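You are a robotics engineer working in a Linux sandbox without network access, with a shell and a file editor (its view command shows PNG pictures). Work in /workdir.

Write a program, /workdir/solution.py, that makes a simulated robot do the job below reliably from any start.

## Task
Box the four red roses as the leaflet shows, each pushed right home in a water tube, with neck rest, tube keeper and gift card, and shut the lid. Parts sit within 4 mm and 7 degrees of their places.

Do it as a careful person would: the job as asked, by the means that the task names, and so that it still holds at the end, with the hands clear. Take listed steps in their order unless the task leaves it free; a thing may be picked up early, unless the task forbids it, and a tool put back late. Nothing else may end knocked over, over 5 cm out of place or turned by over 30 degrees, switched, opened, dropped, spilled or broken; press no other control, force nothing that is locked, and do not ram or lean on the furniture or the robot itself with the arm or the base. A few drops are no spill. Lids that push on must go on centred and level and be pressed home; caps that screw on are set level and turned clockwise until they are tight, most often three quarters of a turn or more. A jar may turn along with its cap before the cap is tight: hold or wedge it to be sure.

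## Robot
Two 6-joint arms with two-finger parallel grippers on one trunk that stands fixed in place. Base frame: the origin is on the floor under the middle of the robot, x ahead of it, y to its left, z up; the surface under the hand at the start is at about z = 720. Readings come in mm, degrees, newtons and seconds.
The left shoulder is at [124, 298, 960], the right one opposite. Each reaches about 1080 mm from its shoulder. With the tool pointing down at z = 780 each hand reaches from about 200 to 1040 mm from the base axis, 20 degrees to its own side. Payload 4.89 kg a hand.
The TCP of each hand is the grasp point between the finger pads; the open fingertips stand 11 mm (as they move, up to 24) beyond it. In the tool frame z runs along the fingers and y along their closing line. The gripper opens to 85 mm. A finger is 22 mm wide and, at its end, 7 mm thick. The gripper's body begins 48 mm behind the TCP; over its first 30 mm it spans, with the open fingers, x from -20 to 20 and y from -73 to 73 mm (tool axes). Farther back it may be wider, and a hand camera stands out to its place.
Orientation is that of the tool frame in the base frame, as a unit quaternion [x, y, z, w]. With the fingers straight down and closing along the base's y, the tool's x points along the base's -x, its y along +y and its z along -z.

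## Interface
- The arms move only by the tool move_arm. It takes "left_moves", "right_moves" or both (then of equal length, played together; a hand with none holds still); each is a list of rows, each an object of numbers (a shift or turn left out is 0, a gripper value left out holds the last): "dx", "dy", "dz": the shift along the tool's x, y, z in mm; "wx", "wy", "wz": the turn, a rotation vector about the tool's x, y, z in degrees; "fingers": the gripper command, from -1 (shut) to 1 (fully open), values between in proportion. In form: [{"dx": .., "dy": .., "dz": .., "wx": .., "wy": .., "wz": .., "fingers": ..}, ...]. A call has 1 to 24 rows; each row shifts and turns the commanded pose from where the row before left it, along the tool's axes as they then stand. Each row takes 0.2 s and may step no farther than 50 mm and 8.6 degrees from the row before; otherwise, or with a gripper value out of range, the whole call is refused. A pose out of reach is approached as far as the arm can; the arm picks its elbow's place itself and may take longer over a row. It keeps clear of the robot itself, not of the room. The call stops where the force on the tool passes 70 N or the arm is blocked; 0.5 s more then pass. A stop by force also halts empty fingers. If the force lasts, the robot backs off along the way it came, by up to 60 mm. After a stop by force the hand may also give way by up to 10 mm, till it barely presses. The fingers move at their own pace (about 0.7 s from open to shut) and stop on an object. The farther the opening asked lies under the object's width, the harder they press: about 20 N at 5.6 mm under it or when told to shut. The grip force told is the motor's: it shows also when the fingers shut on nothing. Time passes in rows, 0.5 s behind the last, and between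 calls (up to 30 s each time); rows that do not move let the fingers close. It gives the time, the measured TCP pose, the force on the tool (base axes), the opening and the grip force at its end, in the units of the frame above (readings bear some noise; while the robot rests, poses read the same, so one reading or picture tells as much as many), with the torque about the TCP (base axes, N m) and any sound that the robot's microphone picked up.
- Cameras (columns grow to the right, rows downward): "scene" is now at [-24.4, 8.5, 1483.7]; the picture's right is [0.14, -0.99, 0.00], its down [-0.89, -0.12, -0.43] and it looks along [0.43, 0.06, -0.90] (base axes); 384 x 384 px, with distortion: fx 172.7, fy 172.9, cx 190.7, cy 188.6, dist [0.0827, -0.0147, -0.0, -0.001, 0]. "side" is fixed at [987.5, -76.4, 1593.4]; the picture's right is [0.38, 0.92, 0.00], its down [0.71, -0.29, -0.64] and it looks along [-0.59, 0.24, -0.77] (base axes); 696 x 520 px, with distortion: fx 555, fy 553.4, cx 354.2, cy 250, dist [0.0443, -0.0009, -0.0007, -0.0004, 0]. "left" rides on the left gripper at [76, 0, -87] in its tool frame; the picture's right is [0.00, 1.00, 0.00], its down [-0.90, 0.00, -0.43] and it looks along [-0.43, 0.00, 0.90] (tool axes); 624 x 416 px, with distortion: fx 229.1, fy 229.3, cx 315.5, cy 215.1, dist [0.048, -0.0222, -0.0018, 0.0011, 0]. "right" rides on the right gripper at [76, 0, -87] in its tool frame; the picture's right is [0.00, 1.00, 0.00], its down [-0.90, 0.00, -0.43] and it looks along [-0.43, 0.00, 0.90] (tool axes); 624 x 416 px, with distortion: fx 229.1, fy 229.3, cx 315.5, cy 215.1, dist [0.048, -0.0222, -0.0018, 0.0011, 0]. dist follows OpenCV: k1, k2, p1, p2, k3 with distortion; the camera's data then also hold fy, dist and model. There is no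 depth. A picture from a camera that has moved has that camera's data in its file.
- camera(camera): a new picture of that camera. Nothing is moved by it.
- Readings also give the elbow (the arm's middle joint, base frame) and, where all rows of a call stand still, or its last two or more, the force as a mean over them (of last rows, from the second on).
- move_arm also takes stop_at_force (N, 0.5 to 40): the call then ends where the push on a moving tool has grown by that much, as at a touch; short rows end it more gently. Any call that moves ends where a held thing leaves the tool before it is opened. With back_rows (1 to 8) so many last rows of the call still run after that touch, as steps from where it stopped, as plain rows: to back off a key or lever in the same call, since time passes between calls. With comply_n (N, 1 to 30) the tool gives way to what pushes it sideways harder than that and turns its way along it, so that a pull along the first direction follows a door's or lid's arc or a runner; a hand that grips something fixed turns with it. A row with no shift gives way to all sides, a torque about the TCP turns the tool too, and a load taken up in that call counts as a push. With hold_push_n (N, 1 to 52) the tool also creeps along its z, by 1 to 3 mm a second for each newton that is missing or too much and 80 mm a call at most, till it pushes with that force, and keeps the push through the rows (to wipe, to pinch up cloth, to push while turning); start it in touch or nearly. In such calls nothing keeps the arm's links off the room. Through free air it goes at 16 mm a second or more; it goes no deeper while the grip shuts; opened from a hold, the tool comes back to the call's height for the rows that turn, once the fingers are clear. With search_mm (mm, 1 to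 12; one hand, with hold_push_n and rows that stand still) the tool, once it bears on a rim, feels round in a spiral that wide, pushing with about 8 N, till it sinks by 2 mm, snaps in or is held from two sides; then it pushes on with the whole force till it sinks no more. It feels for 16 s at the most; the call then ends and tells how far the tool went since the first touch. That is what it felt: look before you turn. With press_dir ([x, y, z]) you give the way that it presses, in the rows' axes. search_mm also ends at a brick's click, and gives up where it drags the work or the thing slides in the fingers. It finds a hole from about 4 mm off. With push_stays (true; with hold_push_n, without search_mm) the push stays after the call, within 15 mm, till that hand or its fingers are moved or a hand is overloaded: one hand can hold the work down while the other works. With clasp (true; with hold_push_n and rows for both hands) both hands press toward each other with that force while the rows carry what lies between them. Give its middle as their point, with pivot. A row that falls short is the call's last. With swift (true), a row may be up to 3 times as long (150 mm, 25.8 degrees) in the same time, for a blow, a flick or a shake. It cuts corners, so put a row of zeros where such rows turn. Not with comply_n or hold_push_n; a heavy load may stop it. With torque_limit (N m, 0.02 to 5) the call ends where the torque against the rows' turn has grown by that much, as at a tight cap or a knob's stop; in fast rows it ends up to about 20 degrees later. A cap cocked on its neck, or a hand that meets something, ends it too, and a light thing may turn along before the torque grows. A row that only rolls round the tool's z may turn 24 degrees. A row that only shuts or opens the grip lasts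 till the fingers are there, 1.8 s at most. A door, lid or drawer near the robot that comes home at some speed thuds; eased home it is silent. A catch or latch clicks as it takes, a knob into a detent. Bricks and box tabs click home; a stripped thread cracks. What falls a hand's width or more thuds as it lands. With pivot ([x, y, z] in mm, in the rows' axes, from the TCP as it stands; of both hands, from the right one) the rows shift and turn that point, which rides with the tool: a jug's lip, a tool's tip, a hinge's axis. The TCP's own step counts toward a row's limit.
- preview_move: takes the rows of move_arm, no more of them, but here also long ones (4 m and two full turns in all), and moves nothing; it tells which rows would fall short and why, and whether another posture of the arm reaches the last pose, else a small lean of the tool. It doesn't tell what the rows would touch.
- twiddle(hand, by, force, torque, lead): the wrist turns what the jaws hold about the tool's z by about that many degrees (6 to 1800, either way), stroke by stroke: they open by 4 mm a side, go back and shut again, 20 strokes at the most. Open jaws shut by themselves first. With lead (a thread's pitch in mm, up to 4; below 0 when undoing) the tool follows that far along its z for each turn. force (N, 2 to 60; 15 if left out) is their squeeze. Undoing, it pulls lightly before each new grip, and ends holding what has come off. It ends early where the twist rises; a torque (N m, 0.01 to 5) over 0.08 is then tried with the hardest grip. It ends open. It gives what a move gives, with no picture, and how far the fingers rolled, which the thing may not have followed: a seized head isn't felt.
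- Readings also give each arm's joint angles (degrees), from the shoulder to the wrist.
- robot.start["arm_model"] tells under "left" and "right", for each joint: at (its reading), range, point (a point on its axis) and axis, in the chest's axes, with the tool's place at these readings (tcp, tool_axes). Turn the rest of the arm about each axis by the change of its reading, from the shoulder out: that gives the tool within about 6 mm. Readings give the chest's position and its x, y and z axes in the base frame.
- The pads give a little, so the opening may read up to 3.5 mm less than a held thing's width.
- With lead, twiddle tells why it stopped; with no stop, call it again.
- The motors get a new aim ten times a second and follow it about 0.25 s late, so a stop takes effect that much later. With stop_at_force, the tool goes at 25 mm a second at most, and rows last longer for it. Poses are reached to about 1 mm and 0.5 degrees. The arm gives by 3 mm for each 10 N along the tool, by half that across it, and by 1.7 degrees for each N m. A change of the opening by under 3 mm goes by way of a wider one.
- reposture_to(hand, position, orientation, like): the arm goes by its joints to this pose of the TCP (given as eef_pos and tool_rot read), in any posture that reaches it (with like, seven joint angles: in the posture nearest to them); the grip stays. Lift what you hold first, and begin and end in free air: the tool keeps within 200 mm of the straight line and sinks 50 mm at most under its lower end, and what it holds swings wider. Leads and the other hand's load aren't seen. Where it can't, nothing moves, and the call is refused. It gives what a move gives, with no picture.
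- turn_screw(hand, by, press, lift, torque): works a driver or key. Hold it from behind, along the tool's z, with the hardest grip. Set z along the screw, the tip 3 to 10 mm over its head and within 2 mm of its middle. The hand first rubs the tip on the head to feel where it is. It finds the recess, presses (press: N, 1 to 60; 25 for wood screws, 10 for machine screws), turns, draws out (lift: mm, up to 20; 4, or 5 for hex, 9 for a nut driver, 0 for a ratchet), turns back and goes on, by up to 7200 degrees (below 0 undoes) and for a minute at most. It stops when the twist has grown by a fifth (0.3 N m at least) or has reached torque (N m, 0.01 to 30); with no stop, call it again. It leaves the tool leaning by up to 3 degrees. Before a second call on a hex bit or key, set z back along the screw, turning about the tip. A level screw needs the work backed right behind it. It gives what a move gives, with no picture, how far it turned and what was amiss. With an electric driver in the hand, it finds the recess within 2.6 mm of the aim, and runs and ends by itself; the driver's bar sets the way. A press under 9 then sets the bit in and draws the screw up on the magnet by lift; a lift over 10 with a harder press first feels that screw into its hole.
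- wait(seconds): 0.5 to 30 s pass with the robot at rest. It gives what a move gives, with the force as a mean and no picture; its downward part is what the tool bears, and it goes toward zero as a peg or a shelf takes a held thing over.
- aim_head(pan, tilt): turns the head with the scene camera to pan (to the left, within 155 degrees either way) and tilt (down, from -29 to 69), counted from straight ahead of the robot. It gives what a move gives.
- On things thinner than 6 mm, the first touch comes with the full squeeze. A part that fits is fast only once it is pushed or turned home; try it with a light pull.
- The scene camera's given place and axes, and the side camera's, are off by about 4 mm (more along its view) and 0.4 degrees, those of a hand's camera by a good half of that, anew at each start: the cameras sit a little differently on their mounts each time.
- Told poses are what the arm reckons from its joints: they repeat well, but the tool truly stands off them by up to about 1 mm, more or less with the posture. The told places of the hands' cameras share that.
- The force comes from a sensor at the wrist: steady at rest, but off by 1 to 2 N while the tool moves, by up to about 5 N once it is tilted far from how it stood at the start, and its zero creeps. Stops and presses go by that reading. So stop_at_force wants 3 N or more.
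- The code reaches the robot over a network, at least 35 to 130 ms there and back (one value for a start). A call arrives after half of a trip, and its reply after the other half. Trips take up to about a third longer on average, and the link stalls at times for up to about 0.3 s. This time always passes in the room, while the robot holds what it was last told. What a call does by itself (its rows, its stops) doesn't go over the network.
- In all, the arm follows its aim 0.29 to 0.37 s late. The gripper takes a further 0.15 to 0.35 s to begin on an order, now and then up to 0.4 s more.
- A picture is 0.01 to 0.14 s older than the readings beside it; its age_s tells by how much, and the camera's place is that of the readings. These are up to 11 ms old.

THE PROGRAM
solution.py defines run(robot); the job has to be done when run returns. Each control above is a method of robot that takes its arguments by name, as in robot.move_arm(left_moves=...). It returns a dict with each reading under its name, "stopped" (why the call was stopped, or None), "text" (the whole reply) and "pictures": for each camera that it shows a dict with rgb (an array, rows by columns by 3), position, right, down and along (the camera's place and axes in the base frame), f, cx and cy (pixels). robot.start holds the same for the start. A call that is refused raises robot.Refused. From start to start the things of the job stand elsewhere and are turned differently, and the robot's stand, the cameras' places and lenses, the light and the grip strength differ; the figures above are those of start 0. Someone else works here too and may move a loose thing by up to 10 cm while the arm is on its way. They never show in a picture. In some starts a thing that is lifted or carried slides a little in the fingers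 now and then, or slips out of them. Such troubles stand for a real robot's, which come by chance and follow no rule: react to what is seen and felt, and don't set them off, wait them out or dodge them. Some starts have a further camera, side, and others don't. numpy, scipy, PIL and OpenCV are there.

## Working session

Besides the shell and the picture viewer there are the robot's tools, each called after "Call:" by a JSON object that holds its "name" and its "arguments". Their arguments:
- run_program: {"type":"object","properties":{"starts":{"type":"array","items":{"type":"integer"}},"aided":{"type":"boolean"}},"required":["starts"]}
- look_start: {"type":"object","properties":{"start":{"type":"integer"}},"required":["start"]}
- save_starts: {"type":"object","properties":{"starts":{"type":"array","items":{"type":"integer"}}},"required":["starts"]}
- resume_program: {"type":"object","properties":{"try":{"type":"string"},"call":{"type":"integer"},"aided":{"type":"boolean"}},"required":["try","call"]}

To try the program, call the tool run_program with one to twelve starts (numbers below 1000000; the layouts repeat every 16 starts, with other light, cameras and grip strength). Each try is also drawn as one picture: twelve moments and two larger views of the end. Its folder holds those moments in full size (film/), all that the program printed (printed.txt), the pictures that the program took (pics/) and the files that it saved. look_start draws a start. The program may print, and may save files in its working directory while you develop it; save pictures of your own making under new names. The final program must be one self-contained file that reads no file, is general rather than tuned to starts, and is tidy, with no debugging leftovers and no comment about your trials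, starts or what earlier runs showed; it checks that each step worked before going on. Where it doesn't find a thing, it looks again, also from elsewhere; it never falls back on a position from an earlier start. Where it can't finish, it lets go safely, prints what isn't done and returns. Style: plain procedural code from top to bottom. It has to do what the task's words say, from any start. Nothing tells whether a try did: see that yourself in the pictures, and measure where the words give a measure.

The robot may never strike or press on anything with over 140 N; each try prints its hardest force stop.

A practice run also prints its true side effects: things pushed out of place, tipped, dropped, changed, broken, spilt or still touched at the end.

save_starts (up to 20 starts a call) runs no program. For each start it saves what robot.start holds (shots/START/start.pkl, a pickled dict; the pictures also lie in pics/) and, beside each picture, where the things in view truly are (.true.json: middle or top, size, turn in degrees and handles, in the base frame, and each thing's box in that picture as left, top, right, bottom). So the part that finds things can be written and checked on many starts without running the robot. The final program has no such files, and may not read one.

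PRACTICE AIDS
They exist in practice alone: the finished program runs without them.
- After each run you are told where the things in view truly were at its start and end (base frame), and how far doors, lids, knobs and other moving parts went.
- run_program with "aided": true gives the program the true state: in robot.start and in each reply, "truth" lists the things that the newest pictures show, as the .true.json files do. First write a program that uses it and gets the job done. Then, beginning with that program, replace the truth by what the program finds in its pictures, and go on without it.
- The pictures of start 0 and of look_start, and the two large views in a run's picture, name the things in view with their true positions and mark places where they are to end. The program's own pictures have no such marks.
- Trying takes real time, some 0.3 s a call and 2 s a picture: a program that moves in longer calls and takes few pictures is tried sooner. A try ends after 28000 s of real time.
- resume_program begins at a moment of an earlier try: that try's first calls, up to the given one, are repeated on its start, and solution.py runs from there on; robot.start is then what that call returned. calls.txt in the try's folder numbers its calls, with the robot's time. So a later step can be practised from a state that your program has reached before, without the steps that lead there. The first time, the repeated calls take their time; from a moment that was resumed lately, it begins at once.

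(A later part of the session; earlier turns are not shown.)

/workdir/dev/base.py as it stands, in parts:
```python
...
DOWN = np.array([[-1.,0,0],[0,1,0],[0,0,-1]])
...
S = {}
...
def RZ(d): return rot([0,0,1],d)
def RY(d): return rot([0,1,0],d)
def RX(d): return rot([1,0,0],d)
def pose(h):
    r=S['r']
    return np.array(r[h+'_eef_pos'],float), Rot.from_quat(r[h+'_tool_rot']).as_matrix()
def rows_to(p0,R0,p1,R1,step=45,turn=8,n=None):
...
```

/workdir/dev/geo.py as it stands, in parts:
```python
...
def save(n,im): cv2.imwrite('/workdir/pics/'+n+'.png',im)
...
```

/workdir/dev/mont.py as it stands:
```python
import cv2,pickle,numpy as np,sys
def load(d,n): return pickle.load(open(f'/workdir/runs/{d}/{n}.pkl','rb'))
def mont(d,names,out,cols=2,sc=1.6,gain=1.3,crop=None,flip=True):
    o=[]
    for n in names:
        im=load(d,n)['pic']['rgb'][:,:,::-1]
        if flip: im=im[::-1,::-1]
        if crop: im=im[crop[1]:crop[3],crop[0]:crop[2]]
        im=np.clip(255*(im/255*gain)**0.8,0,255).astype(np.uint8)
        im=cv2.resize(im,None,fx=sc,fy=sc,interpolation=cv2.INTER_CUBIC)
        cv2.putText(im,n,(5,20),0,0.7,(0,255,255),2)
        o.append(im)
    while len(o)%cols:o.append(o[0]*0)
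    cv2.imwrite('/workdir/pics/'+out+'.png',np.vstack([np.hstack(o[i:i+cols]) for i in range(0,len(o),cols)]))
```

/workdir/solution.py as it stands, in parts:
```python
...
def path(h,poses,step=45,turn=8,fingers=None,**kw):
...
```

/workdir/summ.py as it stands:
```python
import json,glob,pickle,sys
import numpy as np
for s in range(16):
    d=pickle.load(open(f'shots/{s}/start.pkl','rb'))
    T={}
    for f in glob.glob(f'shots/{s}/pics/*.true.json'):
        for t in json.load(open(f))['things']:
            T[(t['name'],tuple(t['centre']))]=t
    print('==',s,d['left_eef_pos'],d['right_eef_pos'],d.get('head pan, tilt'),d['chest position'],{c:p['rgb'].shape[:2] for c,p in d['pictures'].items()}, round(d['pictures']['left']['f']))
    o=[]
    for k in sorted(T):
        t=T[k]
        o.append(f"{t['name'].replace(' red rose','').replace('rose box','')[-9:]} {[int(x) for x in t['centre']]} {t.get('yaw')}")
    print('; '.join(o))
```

```bash
cd /workdir && python summ.py; cat runs/009_start0/printed.txt | cut -c1-220 | head -150
```

```text
== 0 [566.6, 534.3, 1065.4] [652.7, -282.0, 963.9] [7.9, 64.2] [-0.1, -0.2, 960.1] {'scene': (384, 384), 'right': (416, 624), 'left': (416, 624), 'side': (520, 696)} 229
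gift card [182, 23, 753] -81.0; long [332, -200, 733] 0.0; long [332, -114, 733] 0.0; long  [368, 111, 752] -91.0; neck rest [187, 182, 745] -99.0;  leaflet [638, 80, 853] -95.0;  lid [486, 109, 863] None; short [297, -243, 734] 0.0; short [297, -157, 734] 0.0; be keeper [222, 177, 753] -99.0; tube rack [333, 366, 738] -83.0; ater tube [264, 358, 766] -83.0; ater tube [310, 363, 766] -83.0; ater tube [356, 368, 766] -83.0; ater tube [401, 373, 766] -83.0
== 1 [543.7, 136.2, 975.8] [514.8, -351.8, 980.7] [-13.8, 68.7] [0.2, 0.0, 959.9] {'scene': (384, 384), 'right': (416, 624), 'left': (416, 624), 'side': (520, 696)} 229
gift card [225, -107, 753] -112.0; long [332, -350, 733] 0.0; long [332, -264, 733] 0.0; long  [374, -19, 752] -91.0; neck rest [205, 29, 745] -78.0;  leaflet [627, -139, 853] -88.0;  lid [491, -21, 863] None; atin reel [818, 115, 733] -180.0; short [297, -393, 734] 0.0; short [297, -307, 734] 0.0; be keeper [240, 37, 753] -78.0; tube rack [326, 219, 738] -85.0; ater tube [257, 213, 766] -85.0; ater tube [303, 217, 766] -85.0; ater tube [349, 221, 766] -85.0; ater tube [395, 225, 766] -85.0
== 2 [599.6, 256.0, 986.3] [694.7, -365.6, 1058.7] None [-0.2, -0.0, 959.9] {'scene': (384, 384), 'right': (416, 624), 'left': (416, 624), 'side': (520, 696)} 229
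gift card [318, -49, 753] -96.0; long [482, -300, 733] 0.0; long [482, -214, 733] 0.0; long  [528, 11, 752] -88.0; neck rest [324, 166, 745] -101.0;  leaflet [793, -121, 853] -92.0;  lid [646, 15, 863] None; short [446, -343, 734] 0.0; short [447, -257, 734] 0.0; ted block [341, 163, 729] -101.0; be keeper [359, 159, 753] -101.0; tube rack [511, 260, 738] -98.0; ater tube [443, 270, 766] -98.0; ater tube [488, 264, 766] -98.0; ater tube [534, 257, 766] -98.0; ater tube [580, 251, 766] -98.0
== 3 [699.3, 400.2, 994.9] [551.9, -98.3, 1048.8] None [0.0, 0.1, 960.1] {'scene': (384, 384), 'right': (416, 624), 'left': (416, 624), 'side': (520, 696)} 229
gift card [258, -34, 753] -102.0; long [382, -250, 733] 0.0; long [382, -164, 733] 0.0; long  [394, 71, 752] -89.0; neck rest [220, 155, 745] -81.0;  leaflet [715, 11, 853] -89.0;  lid [512, 72, 863] None; atin reel [868, 215, 733] 180.0; atin reel [880, 305, 733] 180.0; short [347, -293, 734] 0.0; short [347, -207, 734] 0.0; be keeper [256, 161, 753] -81.0; ater tube [349, 307, 766] -85.0; ater tube [395, 312, 766] -85.0; ater tube [441, 316, 766] -85.0; ater tube [486, 320, 766] -85.0
== 4 [643.3, 66.2, 988.5] [507.1, -438.0, 1017.2] None [0.1, 0.1, 959.9] {'scene': (384, 384), 'right': (416, 624), 'left': (416, 624), 'side': (520, 696)} 229
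gift card [326, -205, 753] -85.0; long [432, -400, 733] 0.0; long [432, -314, 733] 0.0; long  [516, -84, 752] -93.0; neck rest [337, 3, 745] -94.0;  leaflet [732, -185, 853] -90.0;  lid [634, -90, 863] None; atin reel [918, -25, 733] -180.0; atin reel [918, 65, 733] -180.0; short [397, -443, 734] 0.0; short [397, -357, 734] 0.0; be keeper [373, 0, 753] -94.0; ater tube [287, 156, 766] -85.0; ater tube [333, 160, 766] -85.0; ater tube [379, 165, 766] -85.0; ater tube [425, 169, 766] -85.0
== 5 [584.1, 361.8, 1059.9] [668.6, -168.1, 1021.8] None [-0.2, 0.0, 960.1] {'scene': (384, 384), 'right': (416, 624), 'left': (416, 624), 'side': (520, 696)} 229
gift card [241, -31, 753] -97.0; long [382, -200, 733] 0.0; long [382, -114, 733] 0.0; long  [401, 111, 752] -90.0; neck rest [235, 224, 745] -87.0;  leaflet [616, 180, 853] -91.0;  lid [518, 112, 863] None; atin reel [880, 355, 733] 180.0; short [347, -243, 734] 0.0; short [347, -157, 734] 0.0; be keeper [271, 225, 753] -87.0; tube rack [397, 355, 738] -88.0; ater tube [328, 352, 766] -88.0; ater tube [374, 354, 766] -88.0; ater tube [420, 355, 766] -88.0; ater tube [466, 357, 766] -88.0
== 6 [494.4, 392.9, 974.6] [652.8, -281.8, 974.1] [12.5, 68.8] [0.0, -0.2, 959.8] {'scene': (384, 384), 'right': (416, 624), 'left': (416, 624), 'side': (520, 696)} 229
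gift card [266, 88, 753] -98.0; long [332, -200, 733] 0.0; long [332, -114, 733] 0.0; long  [413, 109, 752] -91.0; neck rest [183, 238, 745] -91.0;  leaflet [659, -21, 853] -87.0;  lid [530, 107, 863] None; short [297, -243, 734] 0.0; short [297, -157, 734] 0.0; ted block [201, 237, 729] -91.0; be keeper [219, 237, 753] -91.0; tube rack [360, 352, 738] -87.0; ater tube [291, 348, 766] -87.0; ater tube [337, 350, 766] -87.0; ater tube [383, 353, 766] -87.0; ater tube [429, 356, 766] -87.0
== 7 [725.2, 335.0, 991.6] [620.0, -227.8, 977.3] [-3.3, 61.8] [0.3, 0.1, 959.9] {'scene': (384, 384), 'right': (416, 624), 'left': (416, 624), 'side': (520, 696)} 229
gift card [303, -31, 753] -105.0; long [382, -250, 733] 0.0; long [382, -164, 733] 0.0; long  [461, 58, 752] -90.0; neck rest [273, 115, 745] -95.0;  leaflet [706, 70, 853] -86.0;  lid [578, 59, 863] None; atin reel [868, 215, 733] 180.0; atin reel [880, 305, 733] 180.0; short [347, -293, 734] 0.0; short [347, -207, 734] 0.0; be keeper [308, 112, 753] -95.0; ater tube [361, 304, 766] -85.0; ater tube [407, 307, 766] -85.0; ater tube [453, 311, 766] -85.0; ater tube [499, 314, 766] -85.0
== 8 [610.6, 221.0, 1033.6] [594.8, -245.2, 1034.8] [-8.0, 65.5] [0.1, 0.0, 960.0] {'scene': (384, 384), 'right': (416, 624), 'left': (416, 624), 'side': (520, 696)} 229
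gift card [287, -98, 753] -96.0; long [432, -300, 733] 0.0; long [432, -214, 733] 0.0; long  [486, 22, 752] -91.0; neck rest [309, 150, 745] -76.0;  leaflet [735, 25, 853] -88.0;  lid [603, 19, 863] None; short [396, -343, 734] 0.0; short [397, -257, 734] 0.0; ted block [326, 154, 729] -76.0; be keeper [343, 159, 753] -76.0; tube rack [502, 271, 738] -84.0; ater tube [394, 264, 758] -133.0; ater tube [479, 269, 766] -84.0; ater tube [525, 274, 766] -84.0; ater tube [570, 278, 766] -84.0
== 9 [567.1, 189.5, 974.7] [711.2, -299.1, 1005.4] [-2.5, 62.3] [-0.2, -0.0, 960.0] {'scene': (384, 384), 'right': (416, 624), 'left': (416, 624), 'side': (520, 696)} 229
gift card [246, -77, 753] -108.0; long [382, -300, 733] 0.0; long [382, -214, 733] 0.0; long  [446, 21, 752] -94.0; neck rest [252, 192, 745] -91.0;  leaflet [697, -58, 853] -87.0;  lid [563, 12, 863] None; short [346, -343, 734] 0.0; short [347, -257, 734] 0.0; ted block [270, 192, 729] -91.0; be keeper [288, 192, 753] -91.0; tube rack [420, 263, 738] -85.0; ater tube [351, 257, 766] -85.0; ater tube [397, 261, 766] -85.0; ater tube [443, 265, 766] -85.0; ater tube [528, 250, 758] -158.0
== 10 [584.0, 241.6, 1068.0] [635.3, -282.0, 1049.0] None [0.0, -0.0, 960.1] {'scene': (384, 384), 'right': (416, 624), 'left': (416, 624), 'side': (520, 696)} 229
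gift card [314, -95, 753] -87.0; long [482, -300, 733] 0.0; long [482, -214, 733] 0.0; long  [571, 23, 752] -92.0; neck rest [394, 115, 745] -84.0;  leaflet [796, 10, 853] -96.0;  lid [688, 18, 863] None; short [446, -343, 734] 0.0; short [447, -257, 734] 0.0; ted block [411, 117, 729] -84.0; be keeper [429, 119, 753] -84.0; tube rack [499, 266, 738] -83.0; ater tube [431, 257, 766] -83.0; ater tube [477, 263, 766] -83.0; ater tube [522, 268, 766] -83.0; ater tube [568, 274, 766] -83.0
== 11 [665.6, 281.3, 977.3] [607.9, -214.2, 1025.3] [-8.7, 54.3] [-0.0, -0.0, 960.0] {'scene': (384, 384), 'right': (416, 624), 'left': (416, 624), 'side': (520, 696)} 229
rd holder [342, -118, 728] -117.0; gift card [339, -116, 753] -117.0; long [482, -300, 733] 0.0; long [482, -214, 733] 0.0; long  [510, 18, 752] -90.0; neck rest [337, 132, 745] -96.0;  leaflet [754, 73, 853] -86.0;  lid [627, 18, 863] None; short [446, -343, 734] 0.0; short [447, -257, 734] 0.0; be keeper [373, 128, 753] -96.0; tube rack [495, 260, 738] -94.0; ater tube [426, 265, 766] -94.0; ater tube [472, 262, 766] -94.0; ater tube [518, 259, 766] -94.0; ater tube [563, 255, 766] -94.0
== 12 [530.7, 307.9, 1051.9] [664.5, -137.4, 993.1] [-2.0, 68.8] [0.1, 0.1, 959.8] {'scene': (384, 384), 'right': (416, 624), 'left': (416, 624), 'side': (520, 696)} 229
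gift card [243, -12, 753] -122.0; long [382, -250, 733] 0.0; long [382, -164, 733] 0.0; long  [405, 67, 752] -94.0; neck rest [208, 168, 745] -94.0;  leaflet [705, 74, 853] -95.0;  lid [522, 59, 863] None; atin reel [868, 125, 733] 180.0; short [347, -293, 734] 0.0; short [347, -207, 734] 0.0; be keeper [243, 165, 753] -94.0; tube rack [368, 308, 738] -89.0; ater tube [299, 307, 766] -89.0; ater tube [345, 308, 766] -89.0; ater tube [391, 309, 766] -89.0; ater tube [437, 309, 766] -89.0
== 13 [530.3, 181.9, 1017.8] [529.0, -299.4, 1054.1] None [0.0, -0.0, 960.1] {'scene': (384, 384), 'right': (416, 624), 'left': (416, 624), 'side': (520, 696)} 229
gift card [246, -168, 753] -112.0; long [332, -350, 733] 0.0; long [332, -264, 733] 0.0; long  [421, -31, 752] -87.0; neck rest [251, 66, 745] -93.0;  leaflet [652, -132, 853] -86.0;  lid [538, -24, 863] None; short [297, -393, 734] 0.0; short [297, -307, 734] 0.0; ted block [269, 65, 729] -93.0; be keeper [287, 64, 753] -93.0; tube rack [441, 223, 738] -95.0; ater tube [372, 229, 766] -95.0; ater tube [418, 225, 766] -95.0; ater tube [464, 221, 766] -95.0; ater tube [510, 217, 766] -95.0
== 14 [604.1, 167.5, 1014.3] [577.6, -257.9, 1044.0] [-10.7, 59.0] [-0.1, -0.1, 960.0] {'scene': (384, 384), 'right': (416, 624), 'left': (416, 624), 'side': (520, 696)} 229
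rd holder [338, -130, 728] -83.0; gift card [335, -131, 753] -83.0; long [432, -350, 733] 0.0; long [432, -264, 733] 0.0; long  [477, -23, 752] -91.0; neck rest [266, 17, 745] -94.0;  leaflet [748, -93, 853] -95.0;  lid [595, -25, 863] None; short [396, -393, 734] 0.0; short [397, -307, 734] 0.0; be keeper [302, 15, 753] -94.0; tube rack [465, 219, 738] -92.0; ater tube [330, 232, 758] 166.0; ater tube [442, 219, 766] -92.0; ater tube [488, 218, 766] -92.0; ater tube [533, 217, 766] -92.0
== 15 [726.8, 265.0, 975.4] [568.3, -272.2, 988.4] [-5.2, 58.1] [-0.0, -0.0, 959.9] {'scene': (384, 384), 'right': (416, 624), 'left': (416, 624), 'side': (520, 696)} 229
gift card [312, -94, 753] -97.0; long [482, -300, 733] 0.0; long [482, -214, 733] 0.0; long  [514, 27, 752] -91.0; neck rest [337, 168, 745] -68.0;  leaflet [783, -60, 853] -90.0;  lid [632, 25, 863] None; atin reel [980, 255, 733] 180.0; short [446, -343, 734] 0.0; short [447, -257, 734] 0.0; be keeper [371, 181, 753] -68.0; tube rack [536, 279, 738] -91.0; ater tube [467, 280, 766] -91.0; ater tube [513, 279, 766] -91.0; ater tube [559, 278, 766] -91.0; ater tube [605, 278, 766] -91.0
4 4
!! right [176.  22. 794.] err [-5.5 -0.9 33.3] None [0.2, 0.0, 0.3] 20.1 ["right hand out of reach, approached as far as the arm can: row 2 (row 2: the arm would meet the robot's body; short by 7.0 mm and 0.0 degrees)"]
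right grip 0 0.0 15.0 [0.1, 0.0, 0.5]
  in hand card_grip [-0.2 -0.3 75.8] -81.0 9 gap 0.0
  in hand card_over [134.4 104.8 108.6] -81.0 9 gap 0.0
  in hand card_low [134.3 105.1  74.8] -81.0 9 gap 0.0
card down -0.3 [290.6 155.3 808.7] [0.4, 0.0, 0.1] None [0.02, 0.06, 0.02] 0.0 15.5 None []
right grip 12 11.9 0.1 [0.0, 0.2, 0.5]
PLACED gift card [  91.2 -184.4   33. ] -81.0 9
!! right [187. 182. 840.] err [ 3.8 -0.6 60. ] None [0.3, 0.0, 0.0] 20.1 ['right hand out of reach, approached as far as the arm can: row 4 (row 4: the arm would meet the other arm; short by 4.0 mm and 0.0 degrees)']
!! right [187. 182. 770.] err [ 1.2 -0.9 31.4] None [-0.1, -0.2, 0.4] 20.1 ["right hand out of reach, approached as far as the arm can: row 11 (row 11: the arm would meet the robot's body; short by 3.0 mm and 0.0 degrees
right grip 0 0.0 16.0 [-0.2, 0.1, 0.0]
  in hand neck_grip [-0.3  1.5 56.5] -99.0 0 gap 0.0
!! right [368.  99. 839.] err [-180.1   82.8   31.8] None [-0.2, 0.1, -0.6] 0.0 ['right hand out of reach, approached as far as the arm can: row 2 (row 2: the arm would meet the other arm; short by 9.0 mm and 0.0 degrees
  in hand neck_over [  0.4   0.3 125.8] -99.0 0 gap 0.0
below rim [368.   98.8 820.3] [0.4, -0.5, -0.1] None [0.07, 0.02, 0.02] 0.0 16.0 None []
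square [367.8  99.6 819.6] [0.1, -0.3, -0.1] None [0.02, 0.03, 0.0] 0.0 16.0 None []
  in hand neck_sq [181.9  79.6  74.9] -99.0 0 gap 0.0
seat -4.6 [368.3  99.4 762.4] [0.2, -0.2, 0.2] None [0.01, 0.02, 0.05] 0.0 16.4 None []
right grip 20 20.1 0.0 [0.0, -0.3, 0.5]
PLACED neck rest [ -67.8 -182.2   25. ] -99.0 0
!! right [ 260. -117.  743.] err [ 3.1 -1.   5.1] stopped in row 6 (right hand): the force on the tool changed by as much as was asked; the commanded pose now lies on the row's line, as far along as the tool got [-0.8, -
right grip 0 5.9 18.5 [-0.8, -0.8, 1.2]
  in hand r0_grip [-67.2   0.7 -20.8] 0.0 86 gap 5.9
  tip [71.6  0.  70.8]
  in hand r0_up [-66.6   0.1 -20.9] -71.0 86 gap 5.9
  az 95 [264. 358. 805.]
  in hand r0_over [-56.8  -1.4 -33.5] 95.0 13 gap 5.9
!! right [266. 339. 846.] err [-0.2 -0.3  7.4] stopped in row 14 (right hand): the force on the tool changed by as much as was asked; the commanded pose now lies on the row's line, as far along as the tool got [-2.1, -1.
  in hand r0_stuck [-57.2  -1.8 -32.8] 96.0 13 gap 5.9
!! right [ 260. -157.  745.] err [ 0.4 -0.3  1.6] stopped in row 7 (right hand): the force on the tool changed by as much as was asked; the commanded pose now lies on the row's line, as far along as the tool got [-0.3, -
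right grip 0 5.9 18.2 [-0.2, -0.8, 0.6]
  in hand r1_grip [-37.8   0.1  -7.3] 1.0 85 gap 5.9
  tip [70.3  0.  67.5]
  in hand r1_up [-37.2  -0.4  -6.6] 7.0 86 gap 5.9
  az 65 [310. 363. 805.]
  in hand r1_over [-38.4  -0.   -6.9] 65.0 0 gap 5.9
!! right [303. 349. 826.] err [ 0.3 -0.4 10.3] stopped in row 8 (right hand): the force on the tool changed by as much as was asked; the commanded pose now lies on the row's line, as far along as the tool got [-1.0, 0.0,
SOUND ['heard: snap']
  home -64.7 [303.8 348.6 836.5] [-1.0, 0.0, 1.9] None [0.08, -0.14, 0.0] 5.9 18.4 stopped in row 8 (right hand): the force on the tool changed by as much as was asked; the commanded pose now lies on the row's line, as f
  in hand r1_home [-38.4  -0.5  -6.4] 65.0 0 gap 5.9
  in hand r1_lift [-38.2  -0.   -6.3] 65.0 1 gap 5.9
  in hand None [49.1  0.3 52.1] -84.0 1 gap 5.9
!! right [415. 178. 810.] err [-137.9  131.6  135.1] None [-1.5, -0.9, 0.4] 5.9 ['right hand out of reach, approached as far as the arm can: row 1 (row 1: the arm would meet the other arm; short by 2.0 mm and 6.0 degrees
  in hand r1_box [-39.2  -0.5  -4. ] 29.0 94 gap 5.9
!! right [415. 178. 761.] err [-0.8  0.1  6. ] stopped in row 13 (right hand): the force on the tool changed by as much as was asked; the commanded pose now lies on the row's line, as far along as the tool got [-1.4, -0.
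  laid 2.0 [414.1 178.6 767. ] [-1.4, -0.5, -0.1] None [0.14, -0.09, 0.06] 5.9 18.8 stopped in row 13 (right hand): the force on the tool changed by as much as was asked; the commanded pose now lies on the row's line, as
  in hand r1_laid [-37.5  -0.   -6.3] 8.0 91 gap 5.9
right grip 13 12.9 0.0 [-0.8, -0.3, 0.8]
PLACED short red rose [-34.  53.  29.] 92.0 91
PLACED water tube [-139.   51.   31.] -178.0 91
!! right [ 260. -200.  743.] err [1.2 0.  2.9] stopped in row 7 (right hand): the force on the tool changed by as much as was asked; the commanded pose now lies on the row's line, as far along as the tool got [-0.1, -0.2
right grip 0 5.9 17.8 [0.0, -0.4, 0.9]
  in hand r2_grip [-67.7   0.1 -23.7] 1.0 86 gap 5.9
  tip [71.2  0.  67.7]
  in hand r2_up [-66.7  -0.4 -23.6] 4.0 86 gap 5.9
  az 55 [356. 368. 805.]
  in hand r2_over [-68.1  -0.5 -24. ] 55.0 0 gap 5.9
!! right [346. 354. 827.] err [ 0.4 -0.3 10.3] stopped in row 8 (right hand): the force on the tool changed by as much as was asked; the commanded pose now lies on the row's line, as far along as the tool got [-0.9, -0.1
SOUND ['heard: snap']
  home -64.7 [346.7 353.8 837.1] [-0.9, -0.1, 2.6] None [-0.01, -0.04, 0.07] 5.9 18.5 stopped in row 8 (right hand): the force on the tool changed by as much as was asked; the commanded pose now lies on the row's line, a
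  in hand r2_home [57.3 31.  -8.8] -148.0 96 gap 5.9
  in hand r2_lift [-68.4  -0.5 -23.1] 55.0 1 gap 5.9
  in hand None [49.1  0.3 53. ] -82.0 1 gap 5.9
  in hand r2_box [-67.9   0.4 -22.6] 175.0 91 gap 5.9
!! right [319. 179. 763.] err [0.7 0.4 3.8] stopped in row 13 (right hand): the force on the tool changed by as much as was asked; the commanded pose now lies on the row's line, as far along as the tool got [-1.1, -0.8, 
  laid -0.2 [319.2 179.1 766.9] [-1.1, -0.8, 1.8] None [0.15, -0.18, -0.03] 5.9 18.3 stopped in row 13 (right hand): the force on the tool changed by as much as was asked; the commanded pose now lies on the row's line, a
  in hand r2_laid [-67.7  -0.3 -23.1] 178.0 90 gap 5.9
right grip 13 12.9 0.0 [-1.3, -1.2, 1.1]
PLACED long red rose [  1. -54.  29.] 89.0 91
PLACED water tube [-139.  -51.   31.] 180.0 91
!! right [ 260. -243.  745.] err [ 1.2 -0.1  1.3] stopped in row 7 (right hand): the force on the tool changed by as much as was asked; the commanded pose now lies on the row's line, as far along as the tool got [0.1, -0
right grip 0 5.9 18.2 [-0.4, -0.5, 1.4]
  in hand r3_grip [-37.   -0.1  -7. ] 0.0 85 gap 5.9
  tip [71.2  0.  67.6]
  in hand r3_up [-36.8   0.1  -5.8] -3.0 86 gap 5.9
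  az 45 [401. 373. 805.]
  in hand r3_over [-37.4  -0.1  -6.7] 45.0 0 gap 5.9
!! right [390. 362. 827.] err [-0.3 -0.4 10.3] stopped in row 8 (right hand): the force on the tool changed by as much as was asked; the commanded pose now lies on the row's line, as far along as the tool got [-0.4, 0.4,
SOUND ['heard: snap']
  home -64.7 [389.9 361.8 837.3] [-0.4, 0.4, 2.3] None [0.01, -0.05, 0.09] 5.9 18.5 stopped in row 8 (right hand): the force on the tool changed by as much as was asked; the commanded pose now lies on the row's line, as 
  in hand r3_home [-37.6   0.3  -6.2] 45.0 0 gap 5.9
  in hand r3_lift [-37.8   0.1  -6.4] 45.0 1 gap 5.9
  in hand None [50.   0.6 53.2] -83.0 1 gap 5.9
  in hand r3_box [-36.9  -0.   -5.8] 45.0 90 gap 5.9
!! right [349. 178. 762.] err [ 0.1 -0.3 33.4] stopped in row 7 (right hand): the force on the tool changed by as much as was asked; the commanded pose now lies on the row's line, as far along as the tool got [-1.6, -0.9
  laid 29.4 [349.1 178.2 795.1] [-1.6, -0.9, 2.2] None [0.15, -0.17, -0.01] 5.9 18.5 stopped in row 7 (right hand): the force on the tool changed by as much as was asked; the commanded pose now lies on the row's line, as
  in hand r3_laid [-41.6  -0.2   1.8] 80.0 101 gap 5.9
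right grip 13 12.9 0.1 [-0.8, -0.7, 0.9]
PLACED short red rose [-34. -16.  50.] 91.0 101
PLACED water tube [-138.  -17.   71.] -171.0 101
right grip 0 5.9 18.8 [0.2, -0.2, 0.5]
  in hand tube_grip [ 0.2  0.  34.5] -99.0 0 gap 5.9
  changed tube keeper [222.0, 177.0, 753.0] [366.0, 256.0, 823.0] 180.0
  in hand tube_over [ 0.3  0.5 34.3] 180.0 1 gap 5.9
!! right [366. 256. 838.] err [0.  0.5 8.1] stopped in row 5 (right hand): the force on the tool changed by as much as was asked; the commanded pose now lies on the row's line, as far along as the tool got [0.1, 0.5, 1.1
below rim [366.  256.5 846.1] [0.1, 0.5, 1.1] None [0.02, 0.05, 0.03] 5.9 18.9 stopped in row 5 (right hand): the force on the tool changed by as much as was asked; the commanded pose now lies on the row's line, as far a
!! right [366. 256. 838.] err [0.8 0.7 7.3] None [-0.5, 0.0, 13.5] 5.9 []
square [366.6 256.4 840. ] [6.0, 2.6, 35.7] None [0.1, -0.13, 0.05] 5.9 18.6 None []
  in hand tube_sq [ 0.7  0.5 30. ] -180.0 1 gap 5.9
  changed tube keeper [366.0, 256.0, 823.0] [366.0, 257.0, 810.0] -180.0
!! right [366. 256. 780.] err [-1.3 -0.2 52.8] stopped in row 3 (right hand): the force on the tool changed by as much as was asked; the commanded pose now lies on the row's line, as far along as the tool got [0.3, -0.1,
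seat 47.8 [364.7 255.8 832.8] [0.3, -0.1, -0.5] None [0.04, 0.02, 0.03] 5.9 18.9 stopped in row 3 (right hand): the force on the tool changed by as much as was asked; the commanded pose now lies on the row's line, as far
right grip 20 20.1 0.1 [0.3, 0.0, -0.6]
  changed tube keeper [366.0, 257.0, 810.0] [364.0, 280.0, 790.0] 175.0
PLACED tube keeper [-170.   -2.   70.] 175.0 85
!! right [ 532.  110. 1008.] err [-174.8  146.6  -46. ] None [0.3, -0.1, -0.1] 30.0 ['right hand out of reach, approached as far as the arm can: row 2 (row 2: the arm would meet the other arm; short by 11.0 mm and 0.0 de
right grip 14 13.2 0.1 [-1.2, -0.3, 2.1]
100 112.0 [0.6, -0.4, -0.3]
90 112.0 [0.9, 0.1, 0.5]
75 112.0 [0.5, 0.4, -0.3]
55 112.0 [0.6, 0.6, -0.1]
45 112.0 [0.7, 0.5, -0.1]
35 112.0 [0.7, 0.4, -0.3]
25 112.0 [0.5, 0.9, 0.7]
15 112.0 [1.1, 0.5, -0.2]
8 112.0 [0.5, 0.4, 0.2]
3 112.0 [0.3, 0.6, 0.1]
0 112.0 [0.6, 0.1, 0.2]
-3 112.0 [0.7, 0.7, 0.2]
112.0
```

View /workdir/start0/pics/000_side.png

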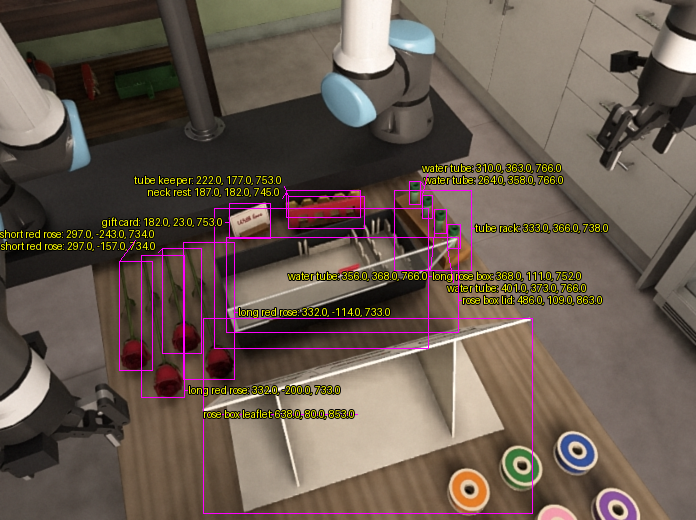

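```bash
cd /workdir && ls runs/009_start0 runs/009_start0/film; python - <<'E'
import pickle,json
d=pickle.load(open('shots/0/start.pkl','rb'))
print(d.keys())
print(json.dumps(d['arm_model'])[:3000])
print(d['text'][:3000])
E
```

```text
runs/009_start0:
cal0.pkl
cal1.pkl
cal2.pkl
calls.txt
card_done.pkl
card_grip.pkl
card_low.pkl
card_over.pkl
card_pre.pkl
film
film.png
lid_45.pkl
lid_8.pkl
lid_end.pkl
lid_on.pkl
lid_pre.pkl
neck_done.pkl
neck_grip.pkl
neck_obs.pkl
neck_over.pkl
neck_pre.pkl
neck_sq.pkl
pics
printed.txt
r0_grip.pkl
r0_over.pkl
r0_pre.pkl
r0_stuck.pkl
r0_up.pkl
r1_box.pkl
r1_done.pkl
r1_grip.pkl
r1_home.pkl
r1_laid.pkl
r1_lift.pkl
r1_over.pkl
r1_pre.pkl
r1_up.pkl
r2_box.pkl
r2_done.pkl
r2_grip.pkl
r2_home.pkl
r2_laid.pkl
r2_lift.pkl
r2_over.pkl
r2_pre.pkl
r2_up.pkl
r3_box.pkl
r3_done.pkl
r3_grip.pkl
r3_home.pkl
r3_laid.pkl
r3_lift.pkl
r3_over.pkl
r3_pre.pkl
r3_up.pkl
solution.py
sv_c.pkl
sv_l.pkl
sv_r.pkl
tube_done.pkl
tube_grip.pkl
tube_obs.pkl
tube_over.pkl
tube_pre.pkl
tube_sq.pkl

runs/009_start0/film:
00_0s.png
01_19s.png
02_41s.png
03_59s.png
04_78s.png
05_102s.png
06_127s.png
07_160s.png
08_192s.png
09_234s.png
10_292s.png
11_340s.png
dict_keys(['stopped', 'text', 'clock', 'left_eef_pos', 'left_tool_rot', 'left_force', 'left_moment', 'left_finger_gap', 'left_grasp_force', 'left_joint angles', 'left_elbow', 'right_eef_pos', 'right_tool_rot', 'right_force', 'right_moment', 'right_finger_gap', 'right_grasp_force', 'right_joint angles', 'right_elbow', 'chest position', 'chest axes', 'head pan, tilt', 'pictures', 'arm_model'])
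{"left": {"at": [-27.68, 2.4, 0.0, 98.94, 101.26, 89.96, -27.63], "range": [[-170.0, 170.0], [-95.0, 112.0], [0.0, 0.0], [2.0, 164.0], [-66.0, 273.0], [-170.0, 170.0], [-175.0, 175.0]], "point": [[60.0, 420.0, 0.0], [124.1, 297.8, 0.0], [124.1, 297.8, 0.0], [79.0, 422.1, 424.6], [419.4, 600.6, 347.6], [478.4, 488.1, 347.6], [566.9, 534.4, 247.4]], "axis": [[0.0, 0.0, -1.0], [-0.4645, 0.8856, 0.0], [0.0, 0.0, 0.0], [-0.4645, 0.8856, 0.0], [0.4645, -0.8856, 0.0], [0.8856, 0.4645, -0.0013], [0.0009, 0.0012, 1.0]], "slides": [false, false, false, false, false, false, false], "tcp": [566.7, 534.3, 105.4], "tool_axes": [[-1.0, -0.0007, 0.0009], [-0.0007, 1.0, -0.0012], [-0.0009, -0.0012, -1.0]]}, "right": {"at": [0.38, 18.44, 0.0, 95.18, 113.62, 89.98, 0.27], "range": [[-170.0, 170.0], [-95.0, 112.0], [0.0, 0.0], [2.0, 164.0], [-66.0, 273.0], [-170.0, 170.0], [-175.0, 175.0]], "point": [[60.0, -420.0, 0.0], [59.1, -282.0, 0.0], [59.1, -282.0, 0.0], [194.4, -412.1, 403.2], [553.5, -409.7, 246.1], [552.7, -282.7, 246.1], [652.7, -282.1, 146.1]], "axis": [[0.0, 0.0, 1.0], [-0.0066, 1.0, 0.0], [0.0, 0.0, 0.0], [-0.0066, 1.0, 0.0], [0.0066, -1.0, 0.0], [-1.0, -0.0066, -0.0001], [0.0001, 0.0003, -1.0]], "slides": [false, false, false, false, false, false, false], "tcp": [652.7, -282.0, 4.1], "tool_axes": [[-1.0, -0.0019, -0.0001], [-0.0019, 1.0, 0.0003], [0.0001, 0.0003, -1.0]]}}
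clock: 0.0
left_eef_pos: [566.6, 534.3, 1065.4]
left_tool_rot: [0.0, 1.0, -0.001, 0.0]
left_force: [0.0, 0.0, 0.0]
left_moment: [0.0, 0.0, 0.0]
left_finger_gap: 85.1
left_grasp_force: 0.1
left_joint angles: [-27.7, 2.4, 0.0, 98.9, 101.3, 90.0, -27.6]
left_elbow: [79.1, 422.0, 1385.1]
right_eef_pos: [652.7, -282.0, 963.9]
right_tool_rot: [-0.001, 1.0, 0.0, 0.0]
right_force: [0.0, 0.0, 0.0]
right_moment: [0.0, 0.0, 0.0]
right_finger_gap: 85.1
right_grasp_force: 0.0
right_joint angles: [0.4, 18.4, 0.0, 95.2, 113.6, 90.0, 0.3]
right_elbow: [194.2, -411.8, 1362.9]
chest position: [-0.1, -0.2, 960.1]
chest axes: [[1.0, 0.0, 0.0], [0.0, 1.0, 0.0], [0.0, 0.0, 1.0]]
head pan, tilt: [7.9, 64.2]
```

```bash
cd /workdir && cat > dev/e2.py <<'E'
import time
def pv(h,poses):
    p0,R0=pose(h);rows=[]
    for p,R in poses:
        p=np.array(p,float);rows+=rows_to(p0,R0,p,R,n=1);p0,R0=p,R
    r=S['robot'].preview_move(**{h+'_moves':rows})
    return r
def low(h,x,y,R,d=None):
    zs=list(range(860,745,-5))[:21]
    r=pv(h,[([450,y,1000],R),([x+20,y,900],R)]+[([x,y,z],R) for z in zs])
    if 'every row is in reach' in r: return 'ok'
    t=r['text']
    import re
    m=re.search(r'row (\d+)',t);k=int(m.group(1))
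    return '%s%s'%(zs[k-3] if k>=3 else 'r%d'%k,'B' if 'body' in t else 'A' if 'other arm' in t else '?')
def mv(h,p,R):
    p0,R0=pose(h);rows=rows_to(p0,R0,np.array(p,float),R)
    for i in range(0,len(rows),24): S['r']=S['robot'].move_arm(**{h+'_moves':rows[i:i+24]})
    print(h,p,np.round(pose(h)[0]),S['r'][h+'_joint angles'],S['r'][h+'_elbow'])
def run(robot):
    S['robot']=robot;S['r']=robot.start
    mv('left',[560,400,1300],DOWN);mv('left',[520,290,1350],DOWN)
    mv('right',[500,-200,1000],DOWN)
    print(pv('right',[([450,20,1000],RZ(90)@DOWN),([180,20,780],RZ(90)@DOWN)]))
    for h in ('right','left'):
        if h=='left':
            mv('right',[600,-500,1100],DOWN);mv('left',[500,250,1000],DOWN)
        for gap in (20,):
            S['r']=robot.move_arm(**{h+'_moves':[{'fingers':gap/42.5-1}]})
            for yaw in (90,-90):
                for lean in (0,9):
                    R=RY(lean)@RZ(yaw)@DOWN
                    for y in (-200,-100,20,180,238):
                        print(h,yaw,lean,y,[low(h,x,y,R) for x in (176,185,195,205,220)])
    mv('left',[560,400,1300],DOWN);mv('left',[520,290,1350],DOWN);mv('right',[450,-50,1000],DOWN)
    sl=0.08;ax=np.array([np.cos(sl),0,np.sin(sl)]);R=RY(30)@DOWN;axT=R.T@ax
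    A=np.c_[axT,[0,1,0],np.cross(axT,[0,1,0])]
    def P(at,az,el,roll=0):
        Rr=RZ(az)@RY(-el)@RX(roll)@A.T
        return np.array(at)-Rr@[0,0,21],Rr
    for m in ([264,358],[257,213],[287,156],[291,348],[401,373],[499,314],[605,278],[425,169]):
        print(m,[(az,'every row is in reach' in pv('right',[P([420,0,930],0,30),P([420,50,930],az,90),P([m[0],m[1],930],az,90),P([m[0],m[1],815],az,90)])) for az in (-15,0,15,30,45,60,75,90,105)])
E
cat dev/base.py dev/e2.py > solution.py
python - <<'E'
import sys;sys.path.insert(0,'/workdir/dev')
from geo import *
import json,glob
o=[]
for s in range(16):
    d=pickle.load(open(f'/workdir/shots/{s}/start.pkl','rb'))
    im=d['pictures']['scene']['rgb'][:,:,::-1]
    o.append(cv2.resize(im,(384,384)))
save('scenes',np.vstack([np.hstack(o[i:i+4]) for i in range(0,16,4)]))
E
```

```text
(no output)
```

Call:
{"name": "run_program", "arguments": {"starts": [0]}}

```text
start 0: the program ran to its end; ended at 38 s after 283 calls; force stops 0; side effects: none; picture: runs/010_start0/film.png
truly, at the start (base frame, mm): long rose box middle [368.0, 111.0, 752.0], turned -91.0 degrees; neck rest middle [187.0, 182.0, 745.0], turned -99.0 degrees; tube keeper middle [222.0, 177.0, 753.0], turned -99.0 degrees; gift card middle [182.0, 23.0, 753.0], turned -81.0 degrees; water tube middle [264.0, 358.0, 766.0], turned -83.0 degrees; water tube middle [310.0, 363.0, 766.0], turned -83.0 degrees; water tube middle [356.0, 368.0, 766.0], turned -83.0 degrees; water tube middle [401.0, 373.0, 766.0], turned -83.0 degrees; long red rose middle [332.0, -114.0, 733.0], turned 0.0 degrees; short red rose middle [297.0, -157.0, 734.0], turned 0.0 degrees; long red rose middle [332.0, -200.0, 733.0], turned 0.0 degrees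; short red rose middle [297.0, -243.0, 734.0], turned 0.0 degrees; rose box leaflet middle [638.0, 80.0, 853.0], turned -95.0 degrees; rose box lid middle [486.0, 109.0, 863.0], turned to 112.0 degrees (shut 0.0, open 112.0); tube rack middle [333.0, 366.0, 738.0], turned -83.0 degrees
truly, at the end (base frame, mm): long rose box middle [368.0, 111.0, 752.0], turned -91.0 degrees; neck rest middle [187.0, 182.0, 745.0], turned -99.0 degrees; tube keeper middle [222.0, 177.0, 753.0], turned -99.0 degrees; gift card middle [182.0, 23.0, 753.0], turned -81.0 degrees; water tube middle [264.0, 358.0, 766.0], turned -83.0 degrees; water tube middle [310.0, 363.0, 766.0], turned -83.0 degrees; water tube middle [356.0, 368.0, 766.0], turned -83.0 degrees; water tube middle [401.0, 373.0, 766.0], turned -83.0 degrees; long red rose middle [332.0, -114.0, 733.0], turned 0.0 degrees; short red rose middle [297.0, -157.0, 734.0], turned 0.0 degrees; long red rose middle [332.0, -200.0, 733.0], turned 0.0 degrees; short red rose middle [297.0, -243.0, 734.0], turned 0.0 degrees; rose box lid middle [486.0, 109.0, 863.0], turned to 112.0 degrees (shut 0.0, open 112.0); rose box leaflet middle [638.0, 80.0, 853.0], turned -95.0 degrees; card holder middle [185.0, 23.0, 728.0], turned -81.0 degrees; slotted block middle [205.0, 180.0, 729.0], turned -99.0 degrees
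truly, parts that move: rose box lid turns from 0 (shut) to 112 (open) degrees: 112 at the start, 112 to 112 on the way, 112 at the end
[98.0, -429.1, 1383.1]
left [500, 250, 1000] [ 500.  250. 1000.] [4.6, -1.6, 0.0, 112.9, 111.1, 90.0, 4.7] [46.9, 413.9, 1385.0]
left 90 0 -200 ['r2A', 'r2A', '860A', '860A', 'ok']
left 90 0 -100 ['820B', '810B', '775B', '770B', 'ok']
left 90 0 20 ['820B', '810B', '775B', '770B', 'ok']
left 90 0 180 ['820B', '810B', '775B', '770B', 'ok']
left 90 0 238 ['850B', '850B', '845B', '835B', '825B']
left 90 9 -200 ['860A', '860A', '770B', 'ok', 'ok']
left 90 9 -100 ['815B', '810B', '770B', 'ok', 'ok']
left 90 9 20 ['815B', '810B', '770B', 'ok', 'ok']
left 90 9 180 ['820B', '810B', '770B', 'ok', 'ok']
left 90 9 238 ['820B', '810B', '800B', '790B', '770B']
left -90 0 -200 ['r2A', '860A', '860A', '770B', 'ok']
left -90 0 -100 ['820B', '810B', '775B', '770B', 'ok']
left -90 0 20 ['820B', '810B', '775B', '770B', 'ok']
left -90 0 180 ['820B', '810B', '775B', '770B', 'ok']
left -90 0 238 ['850B', '850B', '845B', '835B', '825B']
left -90 9 -200 ['860A', '860A', '770B', 'ok', 'ok']
left -90 9 -100 ['815B', '810B', '770B', 'ok', 'ok']
left -90 9 20 ['815B', '810B', '770B', 'ok', 'ok']
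left -90 9 180 ['820B', '810B', '770B', 'ok', 'ok']
left -90 9 238 ['820B', '810B', '800B', '790B', '770B']
left [560, 400, 1300] [ 559.  400. 1301.] [-13.3, 3.1, 0.0, 63.1, 66.2, 89.9, -13.3] [84.1, 418.1, 1383.9]
left [520, 290, 1350] [ 521.  290. 1349.] [-0.3, 3.5, 0.0, 54.7, 58.3, 90.4, -0.3] [86.1, 413.2, 1384.1]
right [450, -50, 1000] [ 452.  -49. 1000.] [29.2, 7.7, 0.0, 103.2, 110.8, 90.2, 29.1] [106.0, -385.8, 1381.0]
[264, 358] [(-15, False), (0, False), (15, False), (30, False), (45, False), (60, True), (75, True), (90, True), (105, True)]
[257, 213] [(-15, False), (0, False), (15, False), (30, True), (45, True), (60, True), (75, True), (90, True), (105, True)]
[287, 156] [(-15, False), (0, False), (15, True), (30, True), (45, True), (60, True), (75, True), (90, True), (105, True)]
[291, 348] [(-15, False), (0, False), (15, False), (30, False), (45, False), (60, True), (75, True), (90, True), (105, True)]
[401, 373] [(-15, False), (0, False), (15, False), (30, True), (45, True), (60, True), (75, True), (90, True), (105, True)]
[499, 314] [(-15, True), (0, True), (15, True), (30, True), (45, True), (60, True), (75, True), (90, True), (105, True)]
[605, 278] [(-15, True), (0, True), (15, True), (30, True), (45, True), (60, True), (75, True), (90, True), (105, True)]
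[425, 169] [(-15, True), (0, True), (15, True), (30, True), (45, True), (60, True), (75, True), (90, True), (105, True)]
```

View /workdir/pics/scenes.png

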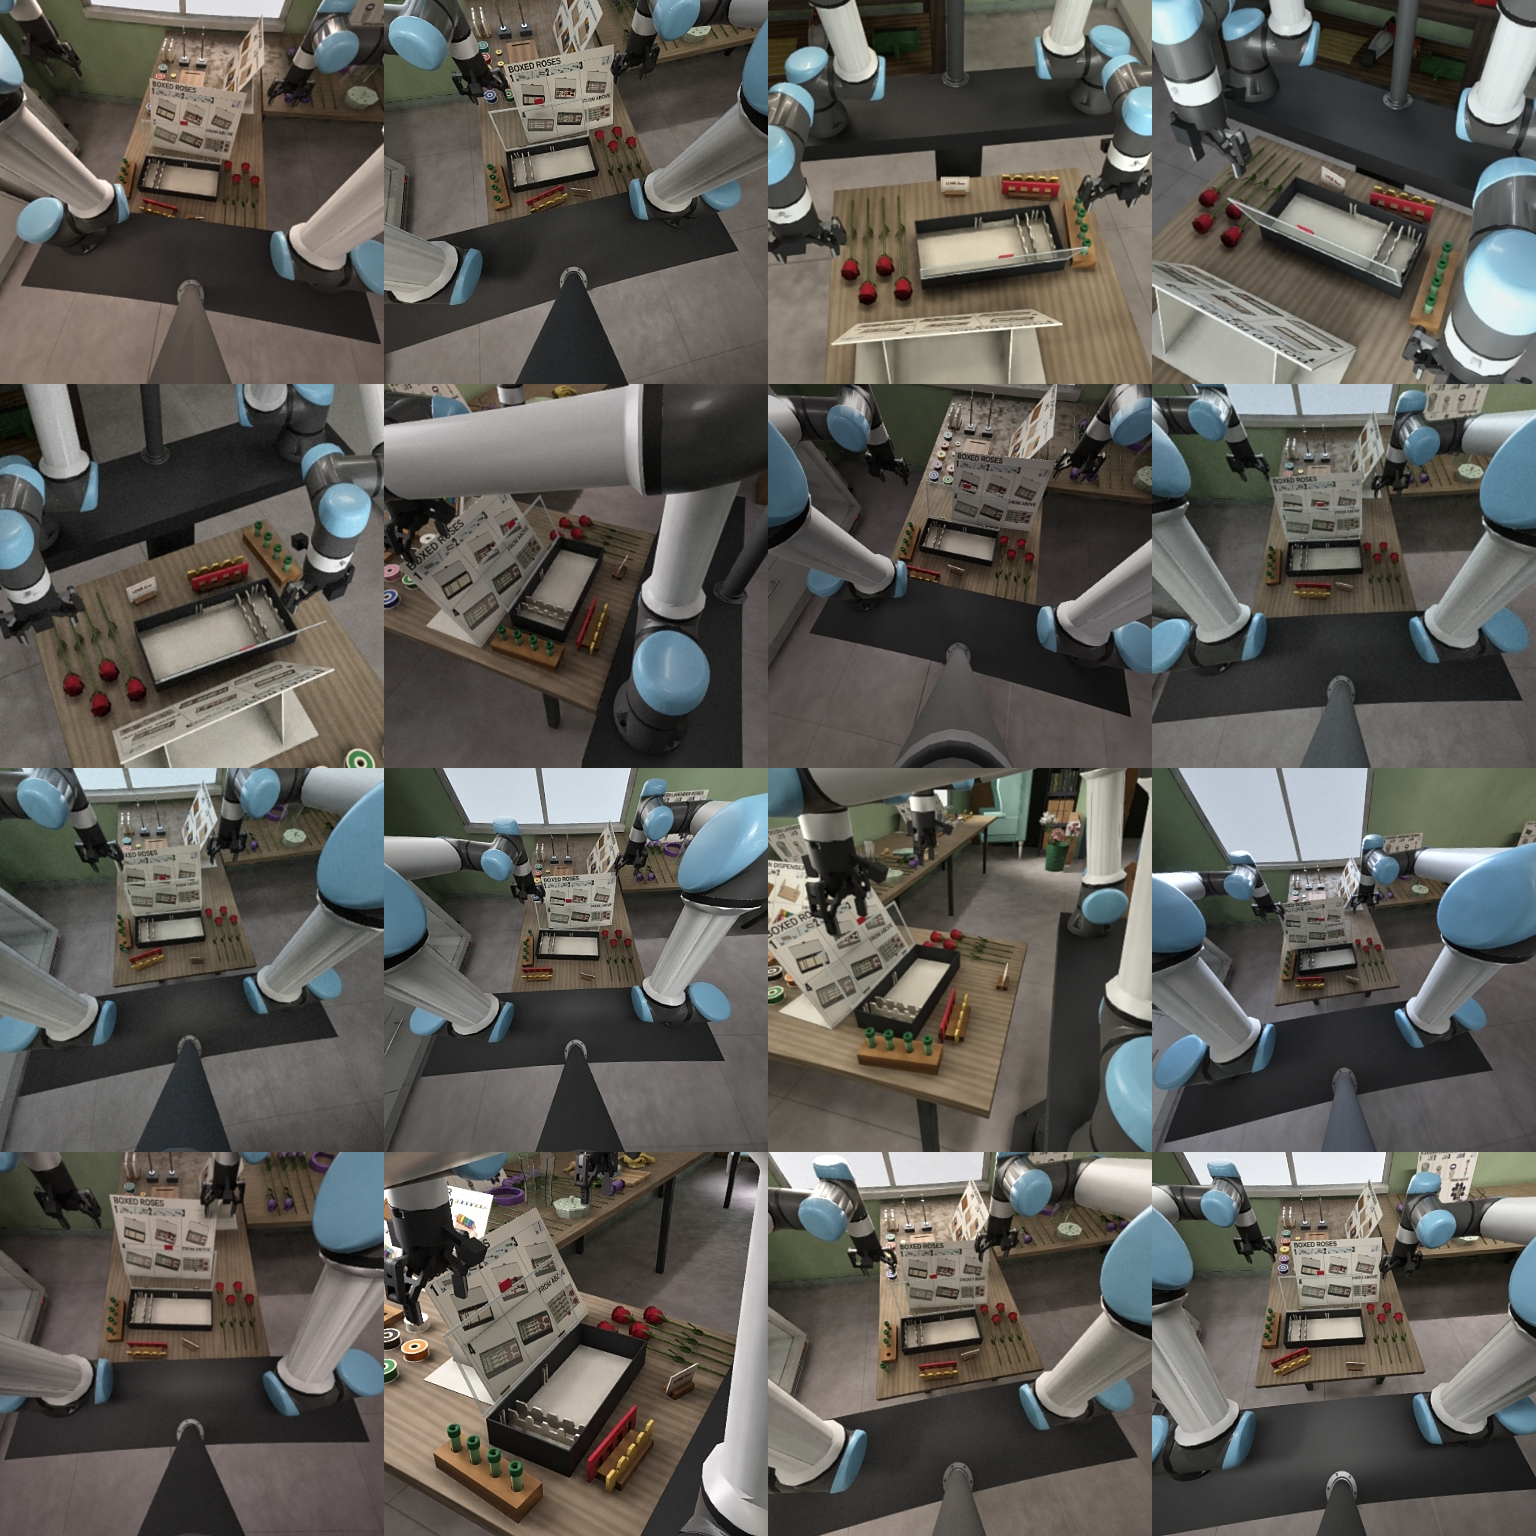

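```bash
cd /workdir && head -30 runs/010_start0/printed.txt | cut -c1-900
```

```text
left [560, 400, 1300] [ 561.  400. 1300.] [-13.1, 3.2, 0.0, 63.2, 66.4, 90.1, -13.1] [84.9, 419.0, 1384.1]
left [520, 290, 1350] [ 520.  290. 1350.] [-0.5, 3.6, 0.0, 54.4, 57.9, 90.1, -0.4] [86.1, 413.0, 1384.2]
right [500, -200, 1000] [ 499. -200. 1001.] [10.8, 0.9, 0.0, 110.4, 111.5, 90.1, 10.7] [65.2, -411.9, 1385.1]
{'stopped': None, 'text': "right hand would fall short: row 2 (row 2: the arm would meet the robot's body; short by 44.0 mm and 0.0 degrees; no clear posture reaches the last pose from here)", 'right hand would fall short': "row 2 (row 2: the arm would meet the robot's body; short by 44.0 mm and 0.0 degrees; no clear posture reaches the last pose from here)", 'pictures': {}}
right 90 0 -200 ['820B', '815B', '805B', '795B', '765B']
right 90 0 -100 ['820B', '810B', '775B', '770B', 'ok']
right 90 0 20 ['820B', '810B', '775B', '770B', 'ok']
right 90 0 180 ['820B', '810B', '775B', '770B', 'ok']
right 90 0 238 ['r2A', '860A', '860A', '770B', 'ok']
right 90 9 -200 ['820B', '810B', '770B', 'ok', 'ok']
right 90 9 -100 ['820B', '810B', '770B', 'ok', 'ok']
right 90 9 20 ['815B', '810B', '770B', 'ok', 'ok']
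right 90 9 180 ['815B', '810B', '770B', 'ok', 'ok']
right 90 9 238 ['860A', '860A', '770B', 'ok', 'ok']
right -90 0 -200 ['820B', '815B', '805B', '795B', '765B']
right -90 0 -100 ['820B', '810B', '775B', '770B', 'ok']
right -90 0 20 ['820B', '810B', '775B', '770B', 'ok']
right -90 0 180 ['820B', '810B', '775B', '770B', 'ok']
right -90 0 238 ['r2A', '860A', '860A', '770B', 'ok']
right -90 9 -200 ['820B', '810B', '770B', 'ok', 'ok']
right -90 9 -100 ['820B', '810B', '770B', 'ok', 'ok']
right -90 9 20 ['815B', '810B', '770B', 'ok', 'ok']
right -90 9 180 ['815B', '810B', '770B', 'ok', 'ok']
right -90 9 238 ['860A', '860A', '770B', 'ok', 'ok']
right [600, -500, 1100] [ 599. -500. 1100.] [-22.8, 5.2, 0.0, 90.9, 96.0, 89.8, -22.9] [98.0, -429.1, 1383.1]
left [500, 250, 1000] [ 500.  250. 1000.] [4.6, -1.6, 0.0, 112.9, 111.1, 90.0, 4.7] [46.9, 413.9, 1385.0]
left 90 0 -200 ['r2A', 'r2A', '860A', '860A', 'ok']
left 90 0 -100 ['820B', '810B', '775B', '770B', 'ok']
left 90 0 20 ['820B', '810B', '775B', '770B', 'ok']
left 90 0 180 ['820B', '810B', '775B', '770B', 'ok']
```

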